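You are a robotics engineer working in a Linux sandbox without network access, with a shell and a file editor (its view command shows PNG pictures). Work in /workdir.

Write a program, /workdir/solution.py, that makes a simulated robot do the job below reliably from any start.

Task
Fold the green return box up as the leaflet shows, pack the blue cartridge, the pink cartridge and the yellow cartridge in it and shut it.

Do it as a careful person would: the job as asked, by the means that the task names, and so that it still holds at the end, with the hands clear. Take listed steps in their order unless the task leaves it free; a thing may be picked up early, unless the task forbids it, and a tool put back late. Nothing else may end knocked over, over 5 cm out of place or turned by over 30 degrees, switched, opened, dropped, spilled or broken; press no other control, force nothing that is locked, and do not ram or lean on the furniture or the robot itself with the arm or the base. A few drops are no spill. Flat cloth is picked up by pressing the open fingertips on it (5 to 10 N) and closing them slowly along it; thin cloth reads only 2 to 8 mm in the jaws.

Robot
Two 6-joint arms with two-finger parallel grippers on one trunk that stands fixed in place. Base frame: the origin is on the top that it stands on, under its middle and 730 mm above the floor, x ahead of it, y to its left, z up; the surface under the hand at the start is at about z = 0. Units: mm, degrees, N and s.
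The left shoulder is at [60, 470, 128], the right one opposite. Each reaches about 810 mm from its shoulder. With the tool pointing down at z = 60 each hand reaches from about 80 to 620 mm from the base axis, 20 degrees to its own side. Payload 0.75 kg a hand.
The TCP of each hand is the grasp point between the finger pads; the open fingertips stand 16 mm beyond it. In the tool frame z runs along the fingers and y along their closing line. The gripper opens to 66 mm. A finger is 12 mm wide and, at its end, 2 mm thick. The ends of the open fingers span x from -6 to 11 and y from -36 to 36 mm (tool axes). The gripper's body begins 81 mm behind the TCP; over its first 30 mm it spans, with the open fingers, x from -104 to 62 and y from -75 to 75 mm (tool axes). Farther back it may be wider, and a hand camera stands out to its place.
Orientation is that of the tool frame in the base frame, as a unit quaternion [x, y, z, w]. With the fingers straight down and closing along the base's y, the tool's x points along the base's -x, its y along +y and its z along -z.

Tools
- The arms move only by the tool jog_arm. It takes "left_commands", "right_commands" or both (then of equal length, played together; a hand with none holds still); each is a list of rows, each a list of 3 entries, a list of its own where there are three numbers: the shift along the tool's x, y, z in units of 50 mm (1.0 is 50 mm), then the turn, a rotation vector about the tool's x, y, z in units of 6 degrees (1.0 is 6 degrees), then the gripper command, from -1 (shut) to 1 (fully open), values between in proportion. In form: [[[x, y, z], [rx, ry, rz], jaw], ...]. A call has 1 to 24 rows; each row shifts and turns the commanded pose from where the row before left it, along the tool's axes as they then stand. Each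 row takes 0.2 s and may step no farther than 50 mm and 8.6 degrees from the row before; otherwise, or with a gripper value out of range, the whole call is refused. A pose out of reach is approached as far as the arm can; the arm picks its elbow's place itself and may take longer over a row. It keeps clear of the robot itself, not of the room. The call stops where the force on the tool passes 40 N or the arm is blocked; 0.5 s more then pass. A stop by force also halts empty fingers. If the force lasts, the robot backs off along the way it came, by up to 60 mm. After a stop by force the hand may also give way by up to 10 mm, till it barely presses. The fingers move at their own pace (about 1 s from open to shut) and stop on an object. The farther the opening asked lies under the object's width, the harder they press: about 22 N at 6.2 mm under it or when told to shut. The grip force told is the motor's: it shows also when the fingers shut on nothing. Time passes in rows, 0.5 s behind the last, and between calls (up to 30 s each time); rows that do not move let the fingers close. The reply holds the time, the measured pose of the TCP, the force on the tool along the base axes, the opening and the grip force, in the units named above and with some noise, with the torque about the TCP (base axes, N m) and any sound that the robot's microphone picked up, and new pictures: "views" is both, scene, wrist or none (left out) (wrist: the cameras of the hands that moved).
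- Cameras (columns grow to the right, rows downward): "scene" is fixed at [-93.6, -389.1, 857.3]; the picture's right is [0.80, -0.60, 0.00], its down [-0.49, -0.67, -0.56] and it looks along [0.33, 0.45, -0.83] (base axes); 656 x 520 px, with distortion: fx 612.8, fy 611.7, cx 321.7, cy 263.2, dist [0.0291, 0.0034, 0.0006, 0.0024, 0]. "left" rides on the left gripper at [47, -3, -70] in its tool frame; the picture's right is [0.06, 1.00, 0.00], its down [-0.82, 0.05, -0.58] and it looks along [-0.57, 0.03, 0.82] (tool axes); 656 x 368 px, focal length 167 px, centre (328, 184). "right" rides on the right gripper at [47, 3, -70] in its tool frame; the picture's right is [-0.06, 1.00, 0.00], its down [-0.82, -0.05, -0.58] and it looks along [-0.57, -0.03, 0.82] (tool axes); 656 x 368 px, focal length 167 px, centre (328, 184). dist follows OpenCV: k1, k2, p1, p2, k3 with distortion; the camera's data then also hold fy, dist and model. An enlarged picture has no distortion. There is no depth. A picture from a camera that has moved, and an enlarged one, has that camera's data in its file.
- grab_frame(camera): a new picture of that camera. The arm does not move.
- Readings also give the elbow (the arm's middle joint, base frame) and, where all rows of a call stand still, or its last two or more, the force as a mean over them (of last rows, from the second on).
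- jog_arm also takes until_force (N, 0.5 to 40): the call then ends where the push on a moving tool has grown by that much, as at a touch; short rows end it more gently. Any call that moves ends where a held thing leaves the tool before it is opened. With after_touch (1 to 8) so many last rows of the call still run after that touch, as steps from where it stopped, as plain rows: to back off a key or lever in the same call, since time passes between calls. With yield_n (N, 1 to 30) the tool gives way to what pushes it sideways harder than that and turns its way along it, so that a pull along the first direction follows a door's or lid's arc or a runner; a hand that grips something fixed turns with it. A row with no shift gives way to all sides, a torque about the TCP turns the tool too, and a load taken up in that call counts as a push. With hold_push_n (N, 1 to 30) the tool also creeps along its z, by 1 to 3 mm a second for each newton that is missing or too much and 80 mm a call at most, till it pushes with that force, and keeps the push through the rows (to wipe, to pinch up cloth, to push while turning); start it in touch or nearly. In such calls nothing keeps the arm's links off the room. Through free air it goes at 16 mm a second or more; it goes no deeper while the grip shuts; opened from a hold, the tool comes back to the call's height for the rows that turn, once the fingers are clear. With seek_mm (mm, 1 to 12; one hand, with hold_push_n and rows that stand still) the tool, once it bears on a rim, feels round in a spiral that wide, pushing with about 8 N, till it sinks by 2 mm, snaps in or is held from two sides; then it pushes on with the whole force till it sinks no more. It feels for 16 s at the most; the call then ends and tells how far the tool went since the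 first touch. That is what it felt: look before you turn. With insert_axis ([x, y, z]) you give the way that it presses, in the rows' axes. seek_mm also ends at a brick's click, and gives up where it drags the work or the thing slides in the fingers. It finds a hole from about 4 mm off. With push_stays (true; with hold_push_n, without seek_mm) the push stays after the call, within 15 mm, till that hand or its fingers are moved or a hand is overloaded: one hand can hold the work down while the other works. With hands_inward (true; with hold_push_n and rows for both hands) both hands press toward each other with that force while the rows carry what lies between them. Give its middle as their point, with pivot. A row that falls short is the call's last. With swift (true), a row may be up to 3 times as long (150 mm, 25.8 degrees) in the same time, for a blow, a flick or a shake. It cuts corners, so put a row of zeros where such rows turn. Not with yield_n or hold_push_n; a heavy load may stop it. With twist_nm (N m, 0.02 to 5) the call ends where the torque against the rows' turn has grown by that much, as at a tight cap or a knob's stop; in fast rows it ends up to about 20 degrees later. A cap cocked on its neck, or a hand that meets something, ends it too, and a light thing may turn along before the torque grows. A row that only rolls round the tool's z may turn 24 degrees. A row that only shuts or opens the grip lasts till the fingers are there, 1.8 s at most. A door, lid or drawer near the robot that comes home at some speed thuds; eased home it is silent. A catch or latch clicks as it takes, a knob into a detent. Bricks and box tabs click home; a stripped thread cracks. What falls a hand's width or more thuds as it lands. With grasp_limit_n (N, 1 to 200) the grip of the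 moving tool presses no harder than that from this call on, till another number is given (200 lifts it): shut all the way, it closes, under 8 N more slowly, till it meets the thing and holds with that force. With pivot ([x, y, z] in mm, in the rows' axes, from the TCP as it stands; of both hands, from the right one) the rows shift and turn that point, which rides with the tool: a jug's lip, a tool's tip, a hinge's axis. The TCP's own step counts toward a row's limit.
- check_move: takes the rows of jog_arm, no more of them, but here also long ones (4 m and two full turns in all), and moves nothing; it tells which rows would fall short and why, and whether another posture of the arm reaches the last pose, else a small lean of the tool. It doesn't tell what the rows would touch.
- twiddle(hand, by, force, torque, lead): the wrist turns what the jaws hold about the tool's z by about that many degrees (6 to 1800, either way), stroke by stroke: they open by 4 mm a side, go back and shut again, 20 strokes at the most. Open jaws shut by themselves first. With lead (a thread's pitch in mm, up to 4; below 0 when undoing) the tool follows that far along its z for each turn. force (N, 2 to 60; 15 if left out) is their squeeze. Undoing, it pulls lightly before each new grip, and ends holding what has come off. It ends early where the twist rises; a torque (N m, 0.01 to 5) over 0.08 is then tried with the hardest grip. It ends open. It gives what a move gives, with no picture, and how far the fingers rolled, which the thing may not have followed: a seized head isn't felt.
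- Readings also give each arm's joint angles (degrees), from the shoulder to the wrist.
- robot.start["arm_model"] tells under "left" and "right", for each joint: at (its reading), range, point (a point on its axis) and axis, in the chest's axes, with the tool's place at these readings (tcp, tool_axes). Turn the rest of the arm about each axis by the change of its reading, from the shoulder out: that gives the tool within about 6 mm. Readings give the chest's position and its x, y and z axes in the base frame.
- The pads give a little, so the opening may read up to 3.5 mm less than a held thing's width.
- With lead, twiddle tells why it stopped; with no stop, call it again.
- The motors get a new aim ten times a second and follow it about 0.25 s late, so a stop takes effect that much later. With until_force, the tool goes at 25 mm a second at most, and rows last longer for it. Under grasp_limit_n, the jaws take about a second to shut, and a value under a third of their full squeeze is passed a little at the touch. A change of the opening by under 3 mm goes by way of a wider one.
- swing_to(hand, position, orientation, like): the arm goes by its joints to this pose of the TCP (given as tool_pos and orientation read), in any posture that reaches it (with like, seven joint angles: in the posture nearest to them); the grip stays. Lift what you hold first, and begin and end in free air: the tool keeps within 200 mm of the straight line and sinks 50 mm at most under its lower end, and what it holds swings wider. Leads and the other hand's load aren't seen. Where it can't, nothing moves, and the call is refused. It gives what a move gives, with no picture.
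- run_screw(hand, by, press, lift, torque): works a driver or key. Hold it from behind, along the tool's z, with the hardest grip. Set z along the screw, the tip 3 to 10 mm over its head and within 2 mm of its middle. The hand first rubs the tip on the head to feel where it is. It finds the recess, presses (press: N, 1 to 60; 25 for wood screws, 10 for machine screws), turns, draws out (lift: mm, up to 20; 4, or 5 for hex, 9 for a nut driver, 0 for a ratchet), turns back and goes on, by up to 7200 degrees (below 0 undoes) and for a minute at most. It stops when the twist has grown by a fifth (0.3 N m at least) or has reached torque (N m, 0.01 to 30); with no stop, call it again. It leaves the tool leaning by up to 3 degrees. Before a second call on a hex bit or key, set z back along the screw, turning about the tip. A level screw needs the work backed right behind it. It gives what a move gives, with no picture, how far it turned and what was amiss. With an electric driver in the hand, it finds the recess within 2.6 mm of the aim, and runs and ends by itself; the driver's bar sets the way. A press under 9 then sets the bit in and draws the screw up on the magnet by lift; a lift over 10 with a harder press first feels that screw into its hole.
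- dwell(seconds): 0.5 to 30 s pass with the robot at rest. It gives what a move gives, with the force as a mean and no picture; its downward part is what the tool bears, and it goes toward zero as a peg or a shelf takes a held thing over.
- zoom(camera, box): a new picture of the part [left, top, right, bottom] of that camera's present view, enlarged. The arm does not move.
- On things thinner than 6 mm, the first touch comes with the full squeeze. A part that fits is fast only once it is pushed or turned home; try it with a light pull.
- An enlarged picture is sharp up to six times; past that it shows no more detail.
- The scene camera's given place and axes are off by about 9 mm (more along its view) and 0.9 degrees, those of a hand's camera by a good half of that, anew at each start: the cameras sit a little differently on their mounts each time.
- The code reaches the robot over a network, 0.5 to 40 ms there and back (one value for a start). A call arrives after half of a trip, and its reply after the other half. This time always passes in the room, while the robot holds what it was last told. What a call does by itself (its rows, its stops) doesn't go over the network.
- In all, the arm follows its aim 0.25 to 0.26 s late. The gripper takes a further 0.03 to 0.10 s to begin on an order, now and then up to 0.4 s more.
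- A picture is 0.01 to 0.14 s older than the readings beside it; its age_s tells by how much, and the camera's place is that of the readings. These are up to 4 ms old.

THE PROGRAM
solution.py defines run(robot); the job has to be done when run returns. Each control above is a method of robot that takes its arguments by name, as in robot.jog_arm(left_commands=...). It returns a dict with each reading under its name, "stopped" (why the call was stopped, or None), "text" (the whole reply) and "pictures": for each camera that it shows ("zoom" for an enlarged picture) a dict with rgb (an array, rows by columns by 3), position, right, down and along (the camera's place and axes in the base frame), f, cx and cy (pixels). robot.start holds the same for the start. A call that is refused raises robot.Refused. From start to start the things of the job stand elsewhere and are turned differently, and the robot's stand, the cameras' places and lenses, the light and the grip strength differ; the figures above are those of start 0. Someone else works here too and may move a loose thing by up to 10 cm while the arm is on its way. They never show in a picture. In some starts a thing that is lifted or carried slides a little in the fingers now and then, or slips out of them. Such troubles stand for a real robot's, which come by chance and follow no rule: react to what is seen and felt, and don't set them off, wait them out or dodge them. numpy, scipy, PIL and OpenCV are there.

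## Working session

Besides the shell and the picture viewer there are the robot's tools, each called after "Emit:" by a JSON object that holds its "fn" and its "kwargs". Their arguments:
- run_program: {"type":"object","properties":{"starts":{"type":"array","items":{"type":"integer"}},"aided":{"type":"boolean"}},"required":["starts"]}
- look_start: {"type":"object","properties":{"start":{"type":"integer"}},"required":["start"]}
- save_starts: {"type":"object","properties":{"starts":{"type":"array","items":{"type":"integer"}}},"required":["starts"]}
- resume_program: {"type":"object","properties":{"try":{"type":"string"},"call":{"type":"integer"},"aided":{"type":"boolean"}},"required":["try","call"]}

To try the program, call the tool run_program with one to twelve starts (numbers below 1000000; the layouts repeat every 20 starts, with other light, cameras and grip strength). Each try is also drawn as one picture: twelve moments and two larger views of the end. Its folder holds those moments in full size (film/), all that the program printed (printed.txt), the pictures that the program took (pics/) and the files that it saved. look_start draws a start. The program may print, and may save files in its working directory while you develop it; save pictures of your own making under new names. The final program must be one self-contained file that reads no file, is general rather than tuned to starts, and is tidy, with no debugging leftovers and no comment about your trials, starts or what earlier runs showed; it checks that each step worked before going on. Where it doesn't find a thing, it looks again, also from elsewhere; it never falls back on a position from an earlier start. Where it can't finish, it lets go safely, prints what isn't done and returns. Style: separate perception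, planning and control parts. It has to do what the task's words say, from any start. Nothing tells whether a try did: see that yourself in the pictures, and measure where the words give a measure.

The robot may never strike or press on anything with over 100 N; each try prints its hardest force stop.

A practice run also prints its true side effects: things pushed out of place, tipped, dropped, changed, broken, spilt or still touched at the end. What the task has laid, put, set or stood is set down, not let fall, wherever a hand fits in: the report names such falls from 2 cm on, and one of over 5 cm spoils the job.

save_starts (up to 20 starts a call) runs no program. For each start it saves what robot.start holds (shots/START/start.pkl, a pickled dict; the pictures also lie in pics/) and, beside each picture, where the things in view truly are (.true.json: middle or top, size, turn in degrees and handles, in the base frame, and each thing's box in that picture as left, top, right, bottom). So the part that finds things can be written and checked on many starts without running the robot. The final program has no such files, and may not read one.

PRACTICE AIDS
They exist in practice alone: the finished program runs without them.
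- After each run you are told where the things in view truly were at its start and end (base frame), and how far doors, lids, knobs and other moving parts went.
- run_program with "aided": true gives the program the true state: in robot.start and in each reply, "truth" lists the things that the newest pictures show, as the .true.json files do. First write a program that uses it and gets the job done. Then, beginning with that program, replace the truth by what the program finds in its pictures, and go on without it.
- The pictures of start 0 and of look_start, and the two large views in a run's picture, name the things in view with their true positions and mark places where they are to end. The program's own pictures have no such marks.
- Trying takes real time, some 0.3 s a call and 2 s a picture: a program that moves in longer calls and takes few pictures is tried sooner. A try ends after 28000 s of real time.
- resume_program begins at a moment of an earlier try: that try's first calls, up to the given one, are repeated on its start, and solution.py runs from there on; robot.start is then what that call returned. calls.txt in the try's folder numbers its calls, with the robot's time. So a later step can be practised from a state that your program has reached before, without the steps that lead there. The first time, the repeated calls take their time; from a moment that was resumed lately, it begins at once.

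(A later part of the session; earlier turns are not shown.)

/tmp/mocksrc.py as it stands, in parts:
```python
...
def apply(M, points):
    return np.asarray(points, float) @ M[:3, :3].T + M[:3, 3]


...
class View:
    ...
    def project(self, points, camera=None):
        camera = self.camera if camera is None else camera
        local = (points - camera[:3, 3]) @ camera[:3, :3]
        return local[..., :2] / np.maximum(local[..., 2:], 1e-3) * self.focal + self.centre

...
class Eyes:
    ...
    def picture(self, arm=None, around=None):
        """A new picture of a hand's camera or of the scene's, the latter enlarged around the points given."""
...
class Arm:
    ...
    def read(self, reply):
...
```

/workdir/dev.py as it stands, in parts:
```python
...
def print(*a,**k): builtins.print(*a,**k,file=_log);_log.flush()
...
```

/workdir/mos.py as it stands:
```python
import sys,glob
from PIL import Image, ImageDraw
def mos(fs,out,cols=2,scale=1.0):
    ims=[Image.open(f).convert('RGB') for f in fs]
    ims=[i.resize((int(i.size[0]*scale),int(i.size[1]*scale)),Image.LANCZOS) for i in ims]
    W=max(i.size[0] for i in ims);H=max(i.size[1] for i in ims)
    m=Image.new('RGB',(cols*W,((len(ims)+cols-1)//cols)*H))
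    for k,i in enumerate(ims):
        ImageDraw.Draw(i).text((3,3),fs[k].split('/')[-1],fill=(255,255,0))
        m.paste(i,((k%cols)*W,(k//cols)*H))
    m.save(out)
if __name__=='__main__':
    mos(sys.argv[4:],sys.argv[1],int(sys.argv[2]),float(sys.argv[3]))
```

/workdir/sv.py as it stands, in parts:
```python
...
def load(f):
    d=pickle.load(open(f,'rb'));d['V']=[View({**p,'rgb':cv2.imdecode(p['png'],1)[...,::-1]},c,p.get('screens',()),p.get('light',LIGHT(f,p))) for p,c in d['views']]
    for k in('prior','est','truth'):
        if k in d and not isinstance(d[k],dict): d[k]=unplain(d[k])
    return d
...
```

```bash
cd /workdir; for s in 2 3 8 13 15 16 17 18 19 20 26 30; do echo == $s; grep -a -E "TROUBLE|STOPPED" runs/072_start$s/log.txt | cut -c1-140; done; for s in 2 3 20; do echo == $s; grep -a -A200 CK3 runs/072_start$s/log.txt | grep -a -E "CK|brake|raised|cupped|squeezed|lock |click" | cut -c1-190 | head -12; done
```

```text
== 2
#576 TROUBLE the inner wall has not gone down cup:1928<roll_front:2119<attempt:2046
#630 TROUBLE the inner wall has not gone down cup:1928<roll_front:2119<attempt:2046
#739 TROUBLE the tabs have not clicked home lock_front:2127<attempt:2046
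#810 TROUBLE the tabs have not clicked home lock_front:2127<attempt:2046
#860 TROUBLE the tabs have not clicked home lock_front:2127<attempt:2046
#898 TROUBLE the box does not show as expected look:857<look:1558<tow:1640<set_stage:1607<make_room:1616
#902 STOPPED lock the front wall the box does not show as expected
== 3
#679 TROUBLE the tabs have not clicked home lock_front:2127<attempt:2046
#738 TROUBLE the tabs have not clicked home lock_front:2127<attempt:2046
#791 TROUBLE the tabs have not clicked home lock_front:2127<attempt:2046
#840 TROUBLE the tabs have not clicked home lock_front:2127<attempt:2046
#844 STOPPED lock the front wall the tabs have not clicked home
== 8
#411 TROUBLE the left back ear does not stay folded bend:2090<fold_ears:2103<attempt:2046
== 13
== 15
#621 TROUBLE the inner wall has not gone down cup:1928<roll_front:2119<attempt:2046
== 16
#581 TROUBLE a move fell short send:1401<grip:1478<pry:1802<start_crease:1767<fold_up:2094
#813 TROUBLE the back wall has not come up raise_back:2149<attempt:2046
#910 TROUBLE the back wall has not come up raise_back:2149<attempt:2046
#1011 TROUBLE the back wall has not come up raise_back:2149<attempt:2046
#1068 TROUBLE the left arm cannot reach there joints_along:1349<move:1428<go:1503<turn_ear:1858<raise_back:2148
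#1077 STOPPED raise the back wall the left arm cannot reach there
== 17
== 18
== 19
#190 TROUBLE a move fell short send:1401<grip:1478<pry:1802<start_crease:1767<fold_up:2094
#648 TROUBLE a move fell short send:1401<grip:1478<pry:1802<start_crease:1767<fold_up:2094
== 20
#545 TROUBLE the tabs have not clicked home lock_front:2127<attempt:2046
#601 TROUBLE the tabs have not clicked home lock_front:2127<attempt:2046
#655 TROUBLE the tabs have not clicked home lock_front:2127<attempt:2046
#708 TROUBLE the tabs have not clicked home lock_front:2127<attempt:2046
#712 STOPPED lock the front wall the tabs have not clicked home
== 26
#1066 TROUBLE the lid has not stayed shut shut:2174<attempt:2046
#1080 TROUBLE the lid has not stayed shut shut:2174<attempt:2046
#1094 TROUBLE the lid has not stayed shut shut:2174<attempt:2046
#1108 TROUBLE the lid has not stayed shut shut:2174<attempt:2046
#1113 STOPPED shut the lid the lid has not stayed shut
== 30
#698 TROUBLE a move fell short send:1401<grip:1478<tow:1637<set_stage:1607<fold_lid_parts:2131
#802 TROUBLE the box does not follow the hands set_stage:1610<fold_lid_parts:2131<attempt:2046
#905 TROUBLE the box does not follow the hands set_stage:1610<fold_lid_parts:2131<attempt:2046
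== 2
#488 CK3 turn the ears in clock 816 real 954 T[237 52 7] RS88 RBE93 RFE87 LBE94 LFE87
#539 brake 2.8 [-2.9  0.  -1.8] T[237 53 6] FW8 WT98 IW10 RS88 RBE93 RFE87 LS87 LBE93 LFE87
#557 raised [-3.3  2.1 -0.3] T[237 53 6] WT67 IW21 RS88 RBE93 LS86 LBE93
#566 cupped 23.8 [  0.6  -3.2 -14.5] T[234 57 7] WT97 IW54 RBE93 LBE93
#573 squeezed 20.0 [ 1.6 -0.4 -1. ] T[233 50 7] WT82 IW85 RBE93 LBE93
#612 raised [-4.3  0.6  0.2] T[234 64 7] WT58 IW43 RBE93 LBE93
#620 cupped 50.5 [ -1.9 -13.7 -17.1] T[232 75 7] FW76 WT9 IW111 RBE97 LBE93
#627 squeezed 40.6 [2.  4.5 1.3] T[228 47 8] FW85 WT5 IW125 RS92 RBE97 LS92 LBE93
#669 raised [-3.8  2.1 -1.2] T[230 75 9] FW88 WT34 IW72 RS92 RBE97 LBE93
#677 cupped 40.6 [ -1.9 -14.7 -24.2] T[226 86 9] FW83 IW124 RS92 RBE97 LBE93
#684 squeezed 8.3 [-0.8  1.8  3.3] T[225 74 10] WT60 IW120 RBE96 LBE93
#687 CK4 roll the front wall over the ears clock 1109 real 1302 T[225 82 11] FW52 WT31 IW73 RBE96 LBE93 LFE87
== 3
#450 CK3 turn the ears in clock 733 real 819 T[226 62 -5] RFE87 LS86 LBE93 LFE88
#592 brake 2.2 [-1.4  0.  -0.8] T[231 74 -6] FW8 WT98 IW11 RS87 RFE87 LS84 LBE93 LFE88
#611 raised [-0.3  1.2 -1.6] T[231 73 -6] WT58 IW27 RS87 LS84 LBE93 LFE94
#620 cupped 24.9 [ 3.4 -5.8 -6.3] T[228 79 -6] WT97 IW58 LBE92
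#627 squeezed 8.3 [-3.   4.5  0.7] T[235 71 -5] WT71 IW109 LBE92
#630 CK4 roll the front wall over the ears clock 966 real 1100 T[235 70 -5] WT70 IW109 LBE92
#646 lock [61.7 61.7] 0 T[235 70 -5] WT69 IW109 LBE92
#663 lock [61.3 61.3] 0 T[235 71 -5] WT69 IW109 LBE92
#677 lock [62.2 62.2] 0 T[236 72 -5] WT70 IW108 LBE92
#679 TROUBLE the tabs have not clicked home lock_front:2127<attempt:2046
#705 lock [61.9 61.9] 0 T[236 72 -5] WT70 IW108 LS88 LBE92
#722 lock [61.3 61.3] 0 T[236 73 -5] WT70 IW108 LS88 LBE92
== 20
#406 CK3 turn the ears in clock 703 real 803 T[244 37 -5] LBE92 LFE88
#457 brake 2.7 [-0.5  1.6 -3.8] T[243 40 -6] FW9 IW17 LBE92 LFE88
#476 raised [-2.8  3.4 -1.6] T[243 40 -6] FW87 WT66 IW23 LBE92
#486 cupped 23.6 [ -6.6  -1.9 -14.3] T[247 44 -6] WT97 IW55 LBE92
#493 squeezed 8.1 [ 2.2 -1.5  3.3] T[241 44 -6] WT70 IW110 LBE92
#496 CK4 roll the front wall over the ears clock 831 real 961 T[241 43 -6] WT70 IW109 LBE92
#511 lock [63.8 63.8] 0 T[241 44 -6] WT69 IW109 LBE92
#527 lock [63.9 63.9] 0 T[241 45 -6] WT69 IW109 LBE92
#543 lock [63.9 63.9] 0 T[241 45 -6] WT70 IW108 LBE92
#545 TROUBLE the tabs have not clicked home lock_front:2127<attempt:2046
#569 lock [63.7 63.7] 0 T[242 45 -6] WT69 IW108 LBE92
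#584 lock [63.8 63.8] 0 T[242 46 -6] WT70 IW108 LBE92
```

```bash
cd /workdir && for d in runs/071_start{2,3,4,5,7,9,11,12,13,14} runs/072_start{8,13,15,16,17,18,19,26,30}; do echo "== $d $(grep -a CK3 $d/log.txt | sed 's/.*T\[/[/')"; grep -a -E "cupped|squeezed| lock " $d/log.txt | sed 's/T\[[^]]*\]//; s/[RL]BE[0-9]*//g; s/^#[0-9]* //' | tr '\n' '|' | cut -c1-330; echo; done
```

```text
== runs/071_start2 [246 56 4] RS88 RBE93 RFE87 LBE93 LFE86
cupped 24.1 [ 8.4 -2.6 -4.2]  WT96 IW62  |squeezed 8.2 [-1.8 -0.3  2.2]  WT72 IW108  |lock [60.3 60.3] 2   |CK5 lock the front wall clock 876 real 1296   |

== runs/071_start3 [222 56 4] RFE86 LS87 LBE92 LFE87
cupped 23.3 [ 3.9 -5.4 -6.1]  WT97 IW60 |squeezed 8.3 [-2.5  3.8  0.8]  WT71 IW110|lock [59.7 59.7] 2  |CK5 lock the front wall clock 904 real 1331  |

== runs/071_start4 [230 54 -4] RS88 RBE92 RFE85 LS88 LBE93 LFE84
cupped 25.0 [ 3.4 -1.4 -5.7]  WT97 IW59  |squeezed 8.1 [-0.7  3.1  1. ]  WT71 IW109  |lock [61.7 61.7] 2   |CK5 lock the front wall clock 867 real 1231   |

== runs/071_start5 [235 52 -1] RS88 RBE93 RFE87 LBE93 LFE88
cupped 22.6 [ 9.3 -6.3 -8.4]  WT97 IW61  |squeezed 8.3 [-8.2  3.9 -1.6]  WT71 IW109 |lock [62.2 62.2] 2  |CK5 lock the front wall clock 885 real 1262  |

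== runs/071_start7 [239 58 4] RS87 RBE93 RFE86 LBE93 LFE86
cupped 24.5 [ 3.3 -6.6 -4.9]  WT97 IW60  |squeezed 8.4 [-0.1  1.3  0.2]  WT71 IW109  |lock [60.4 60.4] 2   |CK5 lock the front wall clock 835 real 1194   |

== runs/071_start9 [236 63 -3] RFE86 LBE94 LFE86
cupped 26.1 [  3.   -1.7 -12.2]  WT97 IW53 |squeezed 8.2 [-2.8  1.4  0.9]  WT71 IW109 |lock [60.7 60.7] 2  |CK5 lock the front wall clock 851 real 1225  |

== runs/071_start11 [260 56 0] RS88 RFE86 LS88 LBE93 LFE87
cupped 24.8 [ 5.9 -3.8 -6.1]  WT96 IW60 |squeezed 8.5 [-1.5  2.8 -1.9]  WT71 IW109 |lock [63. 63.] 2  |CK5 lock the front wall clock 832 real 1197  |

== runs/071_start12 [229 58 5] RFE86 LBE93 LFE86
cupped 25.2 [  6.   -8.5 -14. ]  WT97 IW52 |squeezed 8.4 [-0.6  3.   0.8]  WT71 IW110 |lock [61. 61.] 2  |CK5 lock the front wall clock 848 real 1259  |

== runs/071_start13 [237 53 -1] RBE92 RFE87 LBE92 LFE86
cupped 28.1 [ -3.7  -3.1 -12.3]  WT96 IW52  |squeezed 8.6 [ 1.  -0.1  2.7]  WT73 IW107 |lock [61.3 61.3] 2  |CK5 lock the front wall clock 878 real 1259  |

== runs/071_start14 [223 60 3] RS88 RBE93 RFE85 LBE93 LFE86
cupped 23.1 [  3.6  -2.7 -13.2]  WT97 IW55  |squeezed 15.6 [-2.5  3.  -0.4]  WT73 IW99  |cupped 27.4 [-0.1 -4.1 -8. ]  FW88 WT65 IW88  |squeezed 8.6 [-0.3 -0.4  2.5]  WT70 IW110  |lock [60.3 60.3] 2   |CK5 lock the front wall clock 917 real 1321   |

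== runs/072_start8 [231 61 -2] RS88 RBE93 RFE87 LBE94 LFE87
cupped 24.7 [ 6.5 -3.4 -7.6]  WT97 IW58  |squeezed 8.5 [-2.   3.2 -0.2]  WT72 IW109  |lock [60.9 60.9] 2   |CK5 lock the front wall clock 968 real 1100   |

== runs/072_start13 [236 49 -2] RS88 RBE92 RFE88 LS88 LFE88
cupped 26.7 [ 3.1 -0.5 -1.8]  WT96 IW60 |squeezed 8.0 [ 1.1  0.5 -0.1]  WT77 IW103 |lock [61.4 61.4] 2  |CK5 lock the front wall clock 904 real 1002  |

== runs/072_start15 [193 -31 9] RBE92 LFE88
cupped 24.8 [ 10.  -12.3 -16.3]  WT96 IW51 |squeezed 20.8 [-4.8 -0.4 -0.7]  WT83 IW83 |cupped 23.4 [-2.7 -0.6 -5.9]  WT81 IW79 |squeezed 8.2 [-2.5  1.6  0.8]  WT71 IW109 |lock [60.9 60.9] 2  |CK5 lock the front wall clock 1166 real 1356  |

== runs/072_start16 [238 52 -2] RBE92 RFE85 LS88 LBE92 LFE87
cupped 22.6 [-3.  -0.6 -3.3]  WT97 IW63  |squeezed 8.2 [ 1.5 -0.   2.2]  WT71 IW109 |lock [61.3 61.3] 2  |CK5 lock the front wall clock 831 real 932  |

== runs/072_start17 [247 50 -1] RS88 RBE93 RFE87 LBE93 LFE88
cupped 28.8 [ 2.4 -1.5 -4. ]  WT96 IW57  |squeezed 8.7 [-2.1  2.9  2. ]  WT72 IW109  |lock [62. 62.] 2   |CK5 lock the front wall clock 840 real 969   |

== runs/072_start18 [237 51 -4] RS88 RBE92 LFE87
cupped 24.1 [-13.2  -6.4 -18. ]  WT97 IW54 |squeezed 8.1 [ 1.4 -0.3  1.6]  WT70 IW110 |lock [63.9 63.9] 2  |CK5 lock the front wall clock 940 real 1076  |

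== runs/072_start19 [242 61 1] RS88 RBE93 RFE87 LBE94 LFE88
cupped 25.2 [  5.3  -5.4 -11.6]  WT96 IW55  |squeezed 8.6 [-2.5  4.3  0.3]  WT71 IW110  |lock [61. 61.] 2   |CK5 lock the front wall clock 910 real 1047   |

== runs/072_start26 [240 -58 -179] RBE93 RFE88 LBE93 LFE87
cupped 26.2 [ 1.6  3.1 -5.4]  WT96 IW58  |squeezed 8.4 [-0.8 -0.5 -6.8]  WT78 IW102  |lock [60.2 60.2] 2   |CK5 lock the front wall clock 961 real 1113   |

== runs/072_start30 [198 82 9] RS88 RBE92 RFE87 LBE92 LFE88
cupped 24.5 [-3.1 -3.2 -7.3]  WT97 IW59  |squeezed 8.1 [ 2.1  1.3 -0.1]  WT71 IW109  |lock [61. 61.] 2   |CK5 lock the front wall clock 1061 real 1258   |
```

```bash
cd /workdir && grep -a -B1 -A8 "CK4" runs/072_start20/log.txt | cut -c1-160; ls runs/072_start20/pics | awk -F_ '$1>484 && $1<560' | grep png | tr '\n' ' '; ls runs/072_start3/pics | awk -F_ '$1>620 && $1<690' | grep png | tr '\n' ' '
```

```text
#493 squeezed 8.1 [ 2.2 -1.5  3.3] T[241 44 -6] WT70 IW110 LBE92
#496 CK4 roll the front wall over the ears clock 831 real 961 T[241 43 -6] WT70 IW109 LBE92
#501   look3 553/104 d[6.1 -1.0 -1.2] WT76/70
#511 lock [63.8 63.8] 0 T[241 44 -6] WT69 IW109 LBE92
#517   look3 563/96 d[6.4 -0.8 -1.1] 
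#527 lock [63.9 63.9] 0 T[241 45 -6] WT69 IW109 LBE92
#533   look3 555/100 d[6.6 -1.4 -1.1] 
#543 lock [63.9 63.9] 0 T[241 45 -6] WT70 IW108 LBE92
#545 TROUBLE the tabs have not clicked home lock_front:2127<attempt:2046
#557   look2 574/203 d[4.5 -3.1 -1.1] 
485_zoom.png 486_left.png 487_right.png 510_zoom.png 511_left.png 512_right.png 548_zoom.png 549_left.png 550_right.png 621_left.png 622_right.png 625_zoom.png 626_left.png 627_right.png 650_zoom.png 651_left.png 652_right.png 687_zoom.png 688_left.png 689_right.png 
```

```bash
cd /workdir && python - <<'E'
import pickle
for d in ['072_start3','072_start20','072_start18','072_start19','072_start17','072_start16','072_start8','072_start30','071_start3','071_start4','071_start5','071_start12','071_start14']:
    T=pickle.load(open(f'runs/{d}/ck4.pk','rb'))['G'];n=T['n'];T=T['truth']
    print(d,[(k,T['green return box '+k]['now'],n-T['green return box '+k]['n']) for k in ('front wall','wall top','inner wall','right side','left side','right front ear','left front ear')].__repr__().replace("'",''))
E
python mos.py v/a.png 3 0.8 runs/072_start20/pics/{510_zoom,511_left,512_right}.png runs/072_start20/film/{07,08,09}*.png; grep -a -E "^--(50[0-9]|51[01]) " runs/072_start20/texts.txt | cut -c1-260
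```

```text
072_start3 [(front wall, 89.8, 0), (wall top, 69.6, 0), (inner wall, 109.0, 0), (right side, 89.9, 0), (left side, 89.7, 0), (right front ear, 89.6, 0), (left front ear, 89.6, 0)]
072_start20 [(front wall, 89.8, 0), (wall top, 69.6, 0), (inner wall, 109.0, 0), (right side, 90.0, 0), (left side, 90.0, 0), (right front ear, 89.6, 0), (left front ear, 89.6, 0)]
072_start18 [(front wall, 89.6, 0), (wall top, 79.1, 0), (inner wall, 100.1, 0), (right side, 90.0, 0), (left side, 89.9, 1), (right front ear, 89.6, 0), (left front ear, 89.6, 0)]
072_start19 [(front wall, 89.7, 0), (wall top, 77.5, 0), (inner wall, 101.7, 0), (right side, 90.0, 0), (left side, 89.9, 0), (right front ear, 89.6, 0), (left front ear, 89.6, 0)]
072_start17 [(front wall, 89.6, 0), (wall top, 78.2, 0), (inner wall, 100.9, 0), (right side, 89.8, 0), (left side, 89.8, 0), (right front ear, 89.6, 0), (left front ear, 89.6, 0)]
072_start16 [(front wall, 89.6, 0), (wall top, 79.3, 0), (inner wall, 99.9, 0), (right side, 89.9, 0), (left side, 89.9, 0), (right front ear, 89.6, 0), (left front ear, 89.6, 0)]
072_start8 [(front wall, 89.6, 0), (wall top, 79.0, 0), (inner wall, 100.2, 0), (right side, 90.0, 0), (left side, 90.0, 0), (right front ear, 89.6, 0), (left front ear, 89.6, 0)]
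072_start30 [(front wall, 89.6, 0), (wall top, 78.2, 0), (inner wall, 101.0, 0), (right side, 89.9, 0), (left side, 89.9, 1), (right front ear, 89.6, 0), (left front ear, 89.6, 0)]
071_start3 [(front wall, 89.6, 0), (wall top, 78.3, 0), (inner wall, 100.8, 0), (right side, 89.9, 0), (left side, 89.7, 0), (right front ear, 89.6, 0), (left front ear, 89.6, 0)]
071_start4 [(front wall, 89.6, 0), (wall top, 78.5, 0), (inner wall, 100.7, 0), (right side, 90.0, 0), (left side, 89.8, 0), (right front ear, 89.6, 0), (left front ear, 89.6, 0)]
071_start5 [(front wall, 89.6, 0), (wall top, 80.0, 0), (inner wall, 99.2, 0), (right side, 90.0, 0), (left side, 89.9, 0), (right front ear, 89.6, 0), (left front ear, 89.6, 0)]
071_start12 [(front wall, 89.6, 0), (wall top, 78.3, 0), (inner wall, 100.8, 0), (right side, 89.9, 0), (left side, 89.9, 0), (right front ear, 89.6, 0), (left front ear, 89.6, 0)]
071_start14 [(front wall, 89.9, 0), (wall top, 70.6, 0), (inner wall, 108.3, 0), (right side, 89.9, 0), (left side, 89.9, 0), (right front ear, 89.6, 0), (left front ear, 89.6, 0)]
--500 grab_frame taken
--501 grab_frame taken
--502 jog_arm 
--503 jog_arm 
--504 jog_arm 
--505 jog_arm 
--506 jog_arm 
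--507 jog_arm 
--508 jog_arm 
--509 jog_arm 
--510 jog_arm 
--511 jog_arm 
```

View /workdir/v/a.png

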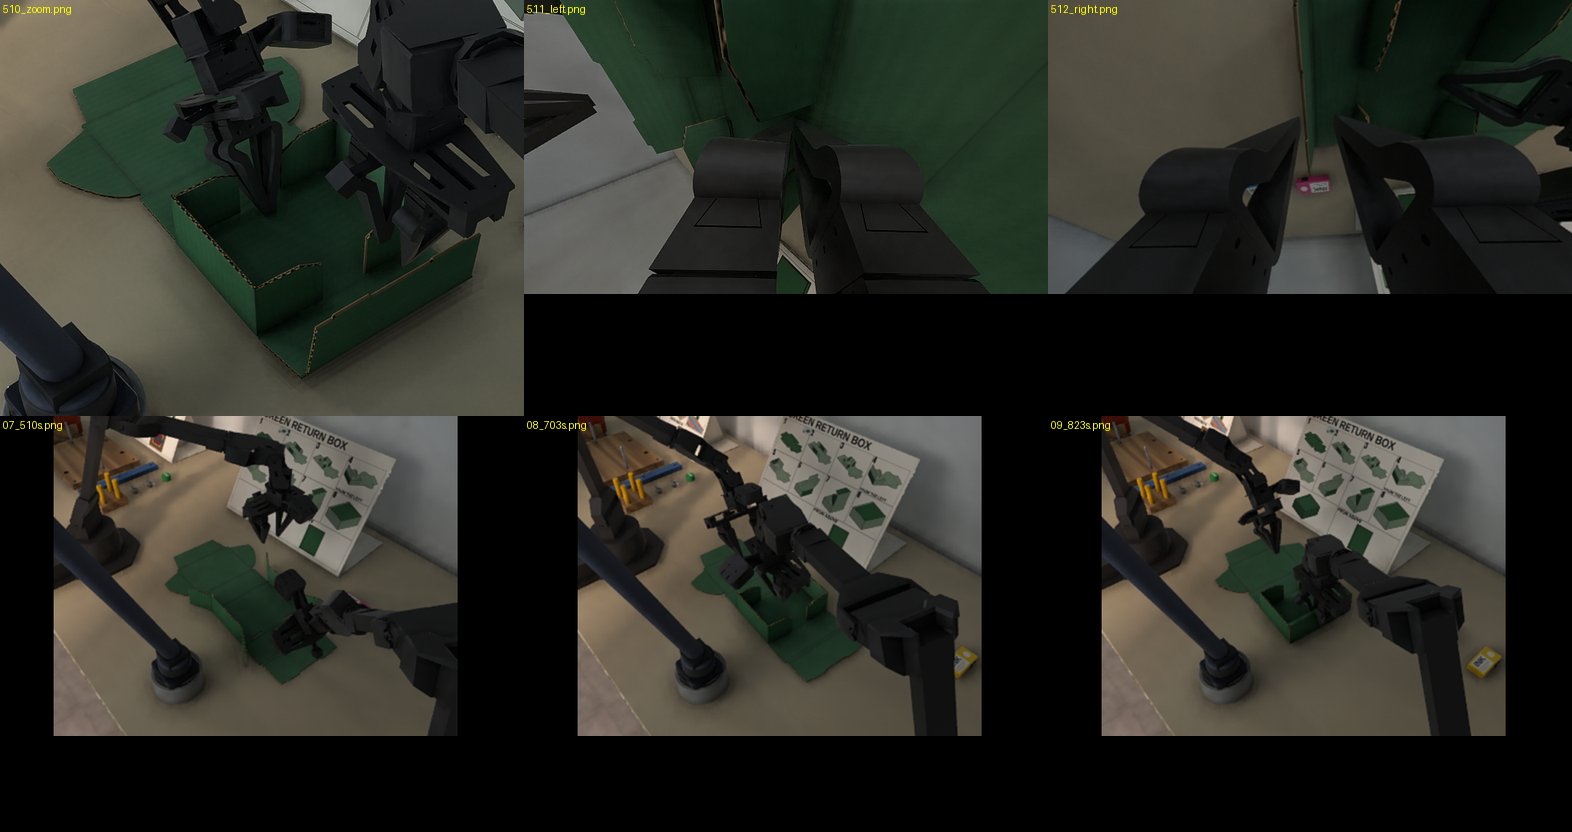

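```bash
cd /workdir && f(){ sed 's/WT9. IW8. //; s/R\?L\?LW[0-9]* //g'; }; grep -a -A100 CK6 runs/072_start16/log.txt | grep -a -E "CK|lifted|pushed|ear|TROUBLE|BW" | f | cut -c1-150 | head -16; grep -a -E "CK3|CK5| ear .* back" runs/072_start16/log.txt | cut -c1-170 | head -4; echo; grep -a -A100 CK8 runs/072_start26/log.txt | f | cut -c1-150 | head -16; echo; grep -a -B2 "fell short" runs/072_start{16,19,30}/log.txt | cut -c15-230; grep -a -A60 CK5 runs/072_start30/log.txt | cut -c1-110 | head -24; grep -a -B12 -A1 "TROUBLE" runs/072_start8/log.txt | cut -c1-150
```

```text
#696 CK6 fold the lid's wings and flap in clock 1116 real 1241 T[232 -55 0] WT88 LF66 LBE92
#720 lifted 2.4 [-3.  -3.5 -2.6] T[232 -54 -1] L12 LF56 LBE92
#727   look3 685/412 d[-8.1 -0.3 0.4] BW18/17 L2/-0 LF58/60
#747 pushed [-2.5 -2.1 -5.5] T[233 -62 -2] BW17 L76 LF60 LBE92
#752   look3 554/377 d[-7.7 1.3 0.2] BW22/17 L39/41 LF57/60
#773 ear right back ear 176 2.3 [8.3 1.7 1.4] T[237 -62 -4] BW20 L41 LF60 RBE159 LBE96
#804 ear left back ear 176 2.5 [-14.6  -2.9   2.2] T[236 -60 -3] BW20 L40 LF60 RBE92 LBE157
#813 TROUBLE the back wall has not come up raise_back:2149<attempt:2046
#843 pushed [-1.7 -1.5 -0.1] T[235 -69 -2] BW20 L72 LF60 RBE92 LLW93
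#848   look3 540/371 d[-8.2 0.8 -0.2] BW22/20 L39/41 LF56/60
#870 ear right back ear 176 2.6 [ 8.   1.1 -1.3] T[237 -70 -4] BW20 L41 LF60 RBE160 LBE96
#901 ear left back ear 176 2.4 [-13.9  -2.7  -1.3] T[237 -69 -3] BW19 L40 LF60 RBE92 LBE157
#910 TROUBLE the back wall has not come up raise_back:2149<attempt:2046
#941 pushed [ 0.4 -1.6 -0.8] T[236 -75 -3] BW19 L70 LF60 RBE92 LBE92
#946   look3 580/394 d[-7.5 1.0 0.2] BW23/19 L39/41 LF56/60
#971 ear right back ear 176 2.5 [ 8.6  0.5 -0.4] T[239 -77 -5] BW20 L40 LF60 RBE158 LBE96
#284 ear right back ear 170 3.5 [-1.2 -3.1 -0.8] T[235 55 -2] RS83 RBE161 RFE-19 LBE-19 LFE-19
#315 ear left back ear 170 3.1 [-6.9 -2.  -2.4] T[235 56 -2] RBE92 RFE-19 LS88 LBE160 LFE-19
#391 CK3 turn the ears in clock 693 real 771 T[238 52 -2] RBE92 RFE85 LS88 LBE92 LFE87
#493 CK5 lock the front wall clock 831 real 932 T[234 58 -2] LBE92

#1024 CK8 pack the cartridges clock 1598 real 1814 T[219 81 -178] BW43 LF67 RBE93 LBE92
#1030   look2 467/353 d[2.1 1.3 0.4] 
#1035   look3 630/450 d[2.7 0.6 0.5] 
#1044 pushed [-3.2  0.9 -3.4] T[219 81 -178] L48 LF67 RBE93 LBE92
#1047 lowered [-3.3  0.9 -1.2] F[[3 -3 -1] [-2 -7 1]] T[218 83 -178] L53 LF67 RBE93 LBE92
#1049 swept [-0.9 -4.8  5. ] [-3.3  0.3 -2. ] F[[-2 8 -2] [-1 -6 5]] T[219 85 -178] L52 LF120 RBE93 LBE92
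#1050 tuck [59.5 63. ] [-0.7 -1.7  3.4] [-3.6 -0.3 -7.2] F[[3 -5 -5] [-3 -9 5]] T[219 88 -178] L55 LF118 RBE93 LBE92
#1051 tuck [66.5 70. ] [ 0.1 -1.5  3.6] [-3.7 -1.5 -9. ] F[[3 -4 -4] [-2 -7 6]] T[219 90 -177] L60 LF119 RBE93 LBE92
#1052 tuck [73.5 77. ] [-1.1 -0.2  0.9] [-3.7  1.1 -1.5] F[[2 -4 -1] [-1 -8 1]] T[219 87 -177] BW87 L79 LF112 RBE93 LLW93
#1057 shut [58.2 58.2] T[219 87 -177] BW88 L95 LF85 LLW92
#1066   look2 426/281 d[2.8 0.5 -0.1] BW88/88 L83/95 LF75/85
#1066 TROUBLE the lid has not stayed shut shut:2174<attempt:2046
#1075   look2 482/462 d[2.2 -1.1 -0.0] L85/95 LF75/85
#1080   look2 418/278 d[2.8 0.4 -0.1] BW88/88 L83/95 LF74/85
#1080 TROUBLE the lid has not stayed shut shut:2174<attempt:2046
#1089   look2 481/443 d[2.2 -1.1 -0.0] L85/95 LF74/85

16/log.txt-#579 pry right wing 1 table 0.6 card 3.1 angle -1.7 width 48.5 46.8 18.9
16/log.txt-#581   ! None ["left hand out of reach, approached as far as the arm can: row 1 (row 1: the arm can't take that pose from this posture; short by 0.0 mm and 4.0 degree"]
16/log.txt:#581 TROUBLE a move fell short send:1401<grip:1478<pry:1802<start_crease:1767<fold_up:2094

19/log.txt-#188 pry right side 1 table 0.6 card 3.3 angle -1.4 width 57.7 54.9 9.2
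19/log.txt-#190   ! None ["left hand out of reach, approached as far as the arm can: row 1 (row 1: the arm can't take that pose from this posture; short by 0.0 mm and 4.0 degree"]
19/log.txt:#190 TROUBLE a move fell short send:1401<grip:1478<pry:1802<start_crease:1767<fold_up:2094

19/log.txt-#646 pry right wing 1 table 0.5 card 3.4 angle -2.0 width 49.1 47.0 12.2
19/log.txt-#648   ! None ["left hand out of reach, approached as far as the arm can: row 1 (row 1: the arm can't take that pose from this posture; short by 0.0 mm and 4.0 degree"]
19/log.txt:#648 TROUBLE a move fell short send:1401<grip:1478<pry:1802<start_crease:1767<fold_up:2094

30/log.txt-#688   look2 327/227 d[2.1 -4.5 -0.8] 
30/log.txt-#698   ! None ["left hand out of reach, approached as far as the arm can: row 1 (row 1: the arm can't take that pose from this posture; short by 0.0 mm and 4.0 degree"]
30/log.txt:#698 TROUBLE a move fell short send:1401<grip:1478<tow:1637<set_stage:1607<fold_lid_parts:2131
#684 CK5 lock the front wall clock 1061 real 1258 T[193 86 9] RBE92 LBE92
#688   look2 327/227 d[2.1 -4.5 -0.8] 
#698   ! None ["left hand out of reach, approached as far as the arm can: row 1 (row 1: the arm can't take tha
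#698 TROUBLE a move fell short send:1401<grip:1478<tow:1637<set_stage:1607<fold_lid_parts:2131
#707   look2 563/177 d[4.8 -1.3 -0.2] 
#710   look2 313/193 d[4.1 -2.8 -0.5] 
#723   look2 374/146 d[4.9 -0.2 -0.2] 
#727   look2 299/214 d[4.9 -1.5 -0.4] 
#743   look2 306/141 d[4.3 -1.3 0.1] 
#747   look2 328/176 d[4.4 -2.7 -0.1] 
#762   look2 197/263 d[5.9 0.6 -1.3] 
#766   look2 308/208 d[4.8 -2.9 -0.4] 
#781   look2 347/178 d[5.2 -0.4 0.1] 
#785   look2 285/204 d[4.9 -2.3 -0.1] 
#802   look2 330/159 d[4.1 -0.3 -0.1] 
#802 TROUBLE the box does not follow the hands set_stage:1610<fold_lid_parts:2131<attempt:2046
#810   look2 544/255 d[4.4 -0.6 -0.2] 
#813   look2 336/188 d[4.1 -1.9 -0.3] 
#830   look2 336/169 d[4.3 -1.3 -0.2] 
#834   look2 330/141 d[4.4 -1.1 -0.4] 
#850   look2 341/169 d[4.8 -0.7 -0.7] 
#854   look2 337/180 d[4.8 -2.1 -1.0] 
#868   look2 325/133 d[4.4 -0.5 -0.2] 
#872   look2 294/228 d[4.4 -2.6 -0.4] 
#316   look3 693/128 d[6.7 -0.9 -0.2] LBE-31/-30
#321   look3 692/122 d[6.6 -0.8 -0.2] 
#334 ear left back ear 170 2.7 [-10.1  -5.1  -2.5] T[230 61 -3] RS92 RBE93 RFE-36 LBE158 LFE-30
#341   look3 662/220 d[6.4 -1.1 0.2] LBE88/94
#347   look3 760/215 d[5.6 -1.0 0.2] 
#352   look3 762/209 d[5.8 -1.1 0.2] 
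#367 ear left back ear 176 3.1 [-10.3  -5.6  -3.4] T[230 62 -2] RS92 RBE93 RFE-36 LBE161 LFE-30
#374   look3 661/251 d[5.6 -0.8 -0.5] LBE90/94
#380   look3 769/201 d[6.2 -0.6 -0.5] 
#385   look3 773/183 d[6.1 -0.7 -0.5] 
#402 ear left back ear 176 2.5 [-10.4  -4.7  -2.4] T[230 64 -2] RS92 RBE93 RFE-36 LBE160 LFE-30
#409   look3 644/317 d[5.8 -1.0 0.2] LBE85/94
#411 TROUBLE the left back ear does not stay folded bend:2090<fold_ears:2103<attempt:2046
#423   look2 726/214 d[6.0 -1.5 -0.8] 
```

```bash
cd /workdir && for s in 8 13 15 17 18 19 30; do echo == $s; grep -a -A30 -E "CK8" runs/072_start$s/log.txt | grep -a -E "swept|tuck|shut |TROUBLE" | sed 's/WT9. IW8. //; s/[RL][LB][WE][0-9]*//g; s/F\[\[.*\]\] //' | cut -c1-110 | head -5; done
```

```text
== 8
#955 swept [-1.6  3.8  4.7] [-0.7  0.1  0.7] T[205 -62 -3] L54 LF124    
#956 tuck [59.5 63. ] [-2.3  2.1  4. ] [-1.4 -0.4 -2.9] T[205 -64 -3] L58 LF119    
#957 tuck [66.5 70. ] [-1.7  0.5  1.7] [-1.7 -0.9  0. ] T[206 -65 -3] BW88 L72 LF118    
#958 tuck [73.5 77. ] [-2.6  0.5  1.9] [-1.8 -1.6  1.1] T[205 -64 -3] BW87 L80 LF113    
#962 shut [58.7 58.7] T[205 -63 -3] L94 LF86  
== 13
#931 swept [-2.5  2.8  3.9] [-2.9  1.2 -0.1] T[210 -64 -6] L53 LF126   
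#932 tuck [59.5 63. ] [-2.3  1.1  3.9] [-3.3  1.4 -2.5] T[210 -65 -6] L58 LF122   
#933 tuck [66.5 70. ] [-1.8 -1.   1. ] [-3.4  1.4  0.1] T[210 -66 -6] BW88 L70 LF122   
#934 tuck [73.5 77. ] [-2.9 -0.7  1.1] [-3.5 -0.   0. ] T[210 -66 -6] BW87 L79 LF118   
#938 shut [57.3 57.3] T[209 -65 -6] L95 LF85  
== 15
#1135 swept [0.9 3.8 4.9] [0.5 0.4 5.8] T[214 -59 0] L57 LF128    
#1136 tuck [59.5 63. ] [0.5 2.7 4.6] [0.2 0.1 3.3] T[214 -60 0] L62 LF123    
#1137 tuck [66.5 70. ] [0.5 1.3 3.5] [ 0.3 -0.2  5.2] T[214 -61 0] L73 LF123    
#1138 tuck [73.5 77. ] [0.1 2.  4.9] [0.3 0.4 4.1] T[214 -61 0] L79 LF121    
#1142 shut [58.1 58.1] T[214 -63 0] L93 LF87    
== 17
#819 swept [-1.9  3.7  4.1] [-1.5  0.6  0.3] T[208 -70 -1] L53 LF127    
#820 tuck [59.5 63. ] [-1.   2.   3.2] [-1.3  0.5 -3.8] T[207 -72 -2] L57 LF123    
#821 tuck [66.5 70. ] [-1.   0.5  0.3] [-1.4  0.  -0.3] T[208 -73 -1] BW88 L71 LF123    
#822 tuck [73.5 77. ] [-1.1  1.2  1. ] [-1.4 -0.1 -0.5] T[208 -72 -1] BW87 L78 LF119    
#826 shut [58.4 58.4] T[207 -72 -1] L94 LF85    
== 18
#949 swept [3.7 2.  4.8] [-1.1 -0.3 -1.4] T[209 -66 -7] L53 LF127   
#950 tuck [59.5 63. ] [2.6 0.8 3.1] [-2.1  0.  -4.6] T[209 -68 -7] L57 LF123   
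#951 tuck [66.5 70. ] [2.7 0.5 0.6] [-1.8 -0.7 -2.1] T[209 -68 -7] L69 LF122   
#952 tuck [73.5 77. ] [ 2.2  0.3 -0.5] [-2.1 -2.1 -1.3] T[209 -68 -7] BW87 L79 LF117   
#956 shut [57.4 57.4] T[209 -67 -7] L94 LF86  
== 19
#910 swept [0.5 4.9 6. ] [-2.5 -0.1 -2.5] T[227 -61 1] L51 LF120    
#911 tuck [59.5 63. ] [0.7 3.1 5.1] [-2.7 -0.9 -7.1] T[227 -63 1] L54 LF115    
#912 tuck [66.5 70. ] [0.1 3.  5.4] [ -3.3   0.3 -10.2] T[228 -65 1] L59 LF115    
#916 tuck [73.5 77. ] [-1.3  1.2  1.2] [-3.  -3.   0.3] T[227 -61 1] BW87 L80 LF108    
#920 shut [58.7 58.7] T[227 -60 1] L95 LF85  
== 30
#1412 swept [-1.7  5.3  5.3] [ 2.   0.5 -0.7] T[205 -62 -1] L52 LF123    
#1413 tuck [59.5 63. ] [-1.6  4.1  5.2] [ 1.9  0.7 -4.9] T[206 -65 -1] L55 LF119    
#1414 tuck [66.5 70. ] [-1.4  3.6  3.6] [ 1.6  1.9 -5.6] T[206 -66 -1] L62 LF121    
#1415 tuck [73.5 77. ] [-1.7  3.3  1.7] [ 1.7  0.1 -0.6] T[206 -66 -1] BW87 L78 LF116    
#1419 shut [58.2 58.2] T[205 -65 -1] L95 LF85  
```

```bash
cd /workdir && ls runs/072_start16/look*.pk | tail -32 | head -16 | tr '\n' ' '; python - <<'E'
import sys;sys.argv=['x'];exec(open('sv.py').read().split("if __name__")[0])
fs=[f for f in sorted(glob.glob('runs/072_start16/look*.pk')) if 725<int(f[-7:-3])<830]
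rows=[]
for f in fs:
    d=load(f);t=d['truth'];print(f[-7:-3],{k:t[k] for k in ('back','lid','right back ear','left back ear','right side','left side')})
for f in [fs[2],fs[4],fs[-2]]:
    d=load(f);r=[]
    for v in d['V'][:3]:
        c=v.project(apply(d['est'].pose,(0,60,15)));s=110 if v.focal[0]<200 else 0.5*v.rgb.shape[1]*0.55
        M=np.array([[260/s,0,260-c[0]*260/s],[0,260/s,200-c[1]*260/s]]);r.append(cv2.warpAffine(np.clip(v.picture['rgb'][...,::-1]*2.0,0,255).astype(np.uint8) if hasattr(v,'picture') else np.clip(v.rgb[...,::-1]*2,0,255).astype(np.uint8),M,(520,400),flags=cv2.INTER_CUBIC))
    rows.append(np.hstack(r+[np.zeros((400,520,3),np.uint8)]*(3-len(r))))
cv2.imwrite('v/a.png',np.vstack(rows))
E
```

```text
runs/072_start16/look0759.pk runs/072_start16/look0764.pk runs/072_start16/look0780.pk runs/072_start16/look0787.pk runs/072_start16/look0793.pk runs/072_start16/look0811.pk runs/072_start16/look0825.pk runs/072_start16/look0828.pk runs/072_start16/look0833.pk runs/072_start16/look0848.pk runs/072_start16/look0854.pk runs/072_start16/look0859.pk runs/072_start16/look0877.pk runs/072_start16/look0883.pk runs/072_start16/look0888.pk runs/072_start16/look0908.pk 0727 {'back': 17.2, 'lid': -0.1, 'right back ear': 91.5, 'left back ear': 91.7, 'right side': 89.8, 'left side': 89.8}
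0733 {'back': 16.9, 'lid': -0.2, 'right back ear': 91.5, 'left back ear': 91.7, 'right side': 89.8, 'left side': 89.8}
0738 {'back': 16.9, 'lid': -0.2, 'right back ear': 91.5, 'left back ear': 91.7, 'right side': 89.8, 'left side': 89.8}
0752 {'back': 16.9, 'lid': 40.8, 'right back ear': 96.6, 'left back ear': 91.7, 'right side': 89.8, 'left side': 89.8}
0759 {'back': 20.0, 'lid': 40.6, 'right back ear': 96.5, 'left back ear': 95.9, 'right side': 89.8, 'left side': 89.8}
0764 {'back': 20.0, 'lid': 40.6, 'right back ear': 96.5, 'left back ear': 95.9, 'right side': 89.8, 'left side': 89.8}
0780 {'back': 19.7, 'lid': 40.4, 'right back ear': 92.1, 'left back ear': 95.9, 'right side': 89.7, 'left side': 89.8}
0787 {'back': 19.7, 'lid': 40.4, 'right back ear': 92.1, 'left back ear': 95.9, 'right side': 89.7, 'left side': 89.8}
0793 {'back': 19.7, 'lid': 40.4, 'right back ear': 92.1, 'left back ear': 95.9, 'right side': 89.7, 'left side': 89.8}
0811 {'back': 19.5, 'lid': 40.2, 'right back ear': 92.1, 'left back ear': 90.8, 'right side': 89.8, 'left side': 89.8}
0825 {'back': 19.5, 'lid': 40.2, 'right back ear': 92.1, 'left back ear': 90.8, 'right side': 89.8, 'left side': 89.8}
0828 {'back': 19.5, 'lid': 40.2, 'right back ear': 92.1, 'left back ear': 90.8, 'right side': 89.8, 'left side': 89.8}
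```

View /workdir/v/a.png

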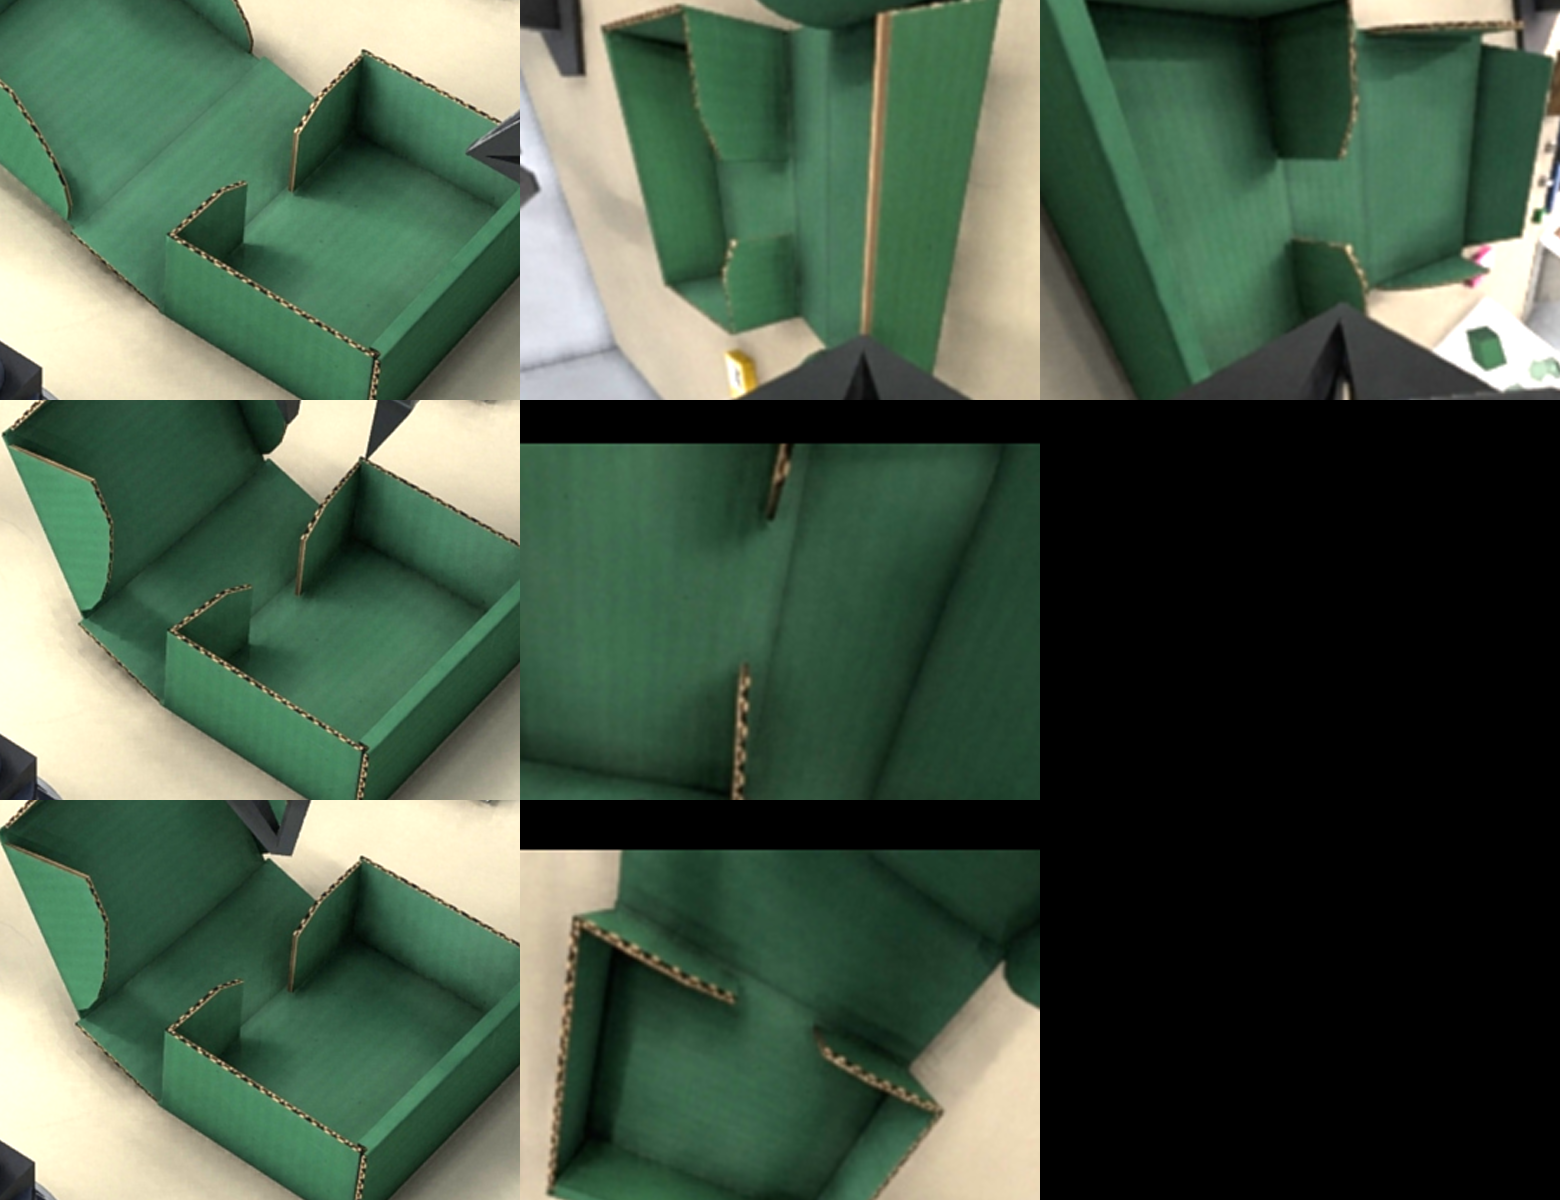

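```bash
cd /workdir && for d in runs/071_start{3,4,5,13} runs/072_start{8,13,15,16,17,18,19,26,30}; do echo "== ${d:5} $(grep -a -A45 CK6 $d/log.txt | grep -a -E "lifted|pushed|BW[0-9]*/" | head -4 | sed 's/T\[[^]]*\]//; s/[RL][BL][EW][0-9]*//g; s/WT[0-9/]* //; s/IW[0-9/]* //; s/^#[0-9]* *//; s/look3 [0-9/]* //' | tr '\n' '|' | tr -s ' ' | cut -c1-240)"; done; ls runs/072_start16/film runs/071_start13/film | tr '\n' ' '; python - <<'E'
import pickle
T=pickle.load(open('/workdir/runs/072_start16/ck6.pk','rb'))['G']['truth']
print(T['green return box'],T['green return box back wall'])
E
```

```text
== 071_start3 lifted 2.3 [-2.4 -0.3 -2.4] L12 LF53 |d[2.1 -2.3 -0.3] BW19/-0 L2/-0 LF58/59|pushed [-0.5 -0.7 -1.5] BW17 L18 LF62 |d[2.9 -0.2 -0.1] BW41/17 L6/9 LF62/62|
== 071_start4 lifted 2.6 [-0.2 0.1 0.9] L13 LF55 |d[3.3 3.0 1.5] BW19/-0 L-1/2 LF63/63|d[4.5 3.2 0.7] BW19/-0|d[4.5 3.4 0.7] BW20/-0|
== 071_start5 lifted 2.2 [ 1.3 -1. 1.5] L11 LF56 |d[2.6 0.9 0.5] BW19/20 L1/2 LF62/63|pushed [ 2.4 -0.8 2.1] BW20 L8 LF67 |d[2.8 0.7 0.1] BW42/20 L4/1 LF65/67|
== 071_start13 lifted 2.1 [-1.5 -2.4 -3.6] L10 LF54 |d[-0.5 1.5 -0.3] BW20/-0 L1/2 LF61/61|pushed [-1.5 -1.5 -2.6] BW18 L69 LF66 |d[-0.2 3.0 -0.0] FW82/90 BW25/18 L33/35 LF65/66|
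== 072_start8 lifted 2.5 [ 0.3 -2.7 1.2] L11 LF53 |d[5.2 -1.0 -0.3] BW20/-0 L0/2 LF60/61|d[5.1 -0.2 -0.4] BW20/-0|d[4.8 0.1 -0.3] BW20/-0|
== 072_start13 lifted 2.2 [-1. -2.8 1.6] L12 LF54 |d[-1.5 1.1 0.3] BW18/18 L0/2 LF60/60|pushed [-3.2 -0.6 0.3] BW18 L8 LF66 |d[-0.4 2.0 0.4] BW44/18 L0/1 LF66/66|
== 072_start15 lifted 2.6 [ 1.4 -0.1 4.7] L16 LF57 |d[-6.5 2.0 0.2] BW17/-0 L3/3 LF65/63|d[-6.3 1.1 0.3] BW17/-0|pushed [-0.9 2.3 4.3] L11 LF63 |
== 072_start16 lifted 2.4 [-3. -3.5 -2.6] L12 LF56 |d[-8.1 -0.3 0.4] BW18/17 L2/-0 LF58/60|pushed [-2.5 -2.1 -5.5] BW17 L76 LF60 |d[-7.7 1.3 0.2] BW22/17 L39/41 LF57/60|
== 072_start17 lifted 2.4 [-0.9 -1.2 0. ] L11 LF55 |d[4.1 3.2 -0.4] BW18/-0 L2/2 LF63/63|d[4.1 3.4 -0.4] BW18/-0|d[4.1 3.3 -0.4] BW18/-0|
== 072_start18 lifted 2.2 [ 1. -0.7 0.4] L11 LF54 |d[1.8 0.2 -0.2] BW20/-0 L-0/2 LF64/63|d[1.3 0.5 -0.2] BW20/-0|d[1.1 0.4 -0.2] BW20/-0|
== 072_start19 lifted 2.3 [-2.6 -2.1 -0.8] L11 LF56 |d[-1.2 -1.1 0.5] BW19/-0 L-1/0 LF64/63|d[0.2 -0.7 0.6] BW19/-0|d[0.1 -0.8 0.6] BW19/-0|
== 072_start26 lifted 2.3 [0.5 0.6 1.5] L12 LF55 |d[2.7 0.4 0.2] BW20/-0 L-0/2 LF62/62|d[2.2 0.3 0.2] BW20/-0|d[2.5 0.3 0.2] BW19/-0|
== 072_start30 lifted 2.3 [-0.9 -1.6 0.5] L12 LF55 |d[2.1 -4.0 -0.1] BW19/-0 L0/0 LF63/63|d[3.0 -4.6 -0.1] BW19/-0|pushed [ 1.8 -1. 0.4] L8 LF68 |
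runs/071_start13/film: 00_0s.png 01_50s.png 02_100s.png 03_157s.png 04_256s.png 05_420s.png 06_642s.png 07_791s.png 08_975s.png 09_1202s.png 10_1411s.png 11_1459s.png  runs/072_start16/film: 00_0s.png 01_51s.png 02_98s.png 03_164s.png 04_268s.png 05_415s.png 06_584s.png 07_766s.png 08_945s.png 09_1170s.png 10_1441s.png 11_1779s.png {'name': 'green return box', 'centre': [232.0, -55.0, 2.0], 'size': [163.0, 123.0, 3.0], 'yaw': 0.0, 'tilt': 0, 'foot_top_z': [0.0, 3.0], 'n': 696} {'name': 'green return box back wall', 'centre': [232.0, 36.0, 2.0], 'moves': 'turns', 'axis': [1.0, 0.0, 0.0], 'pivot': [232.0, 7.0, 2.0], 'now': -0.1, 'shut_open': [90.0, 0.0], 'n': 696}
```

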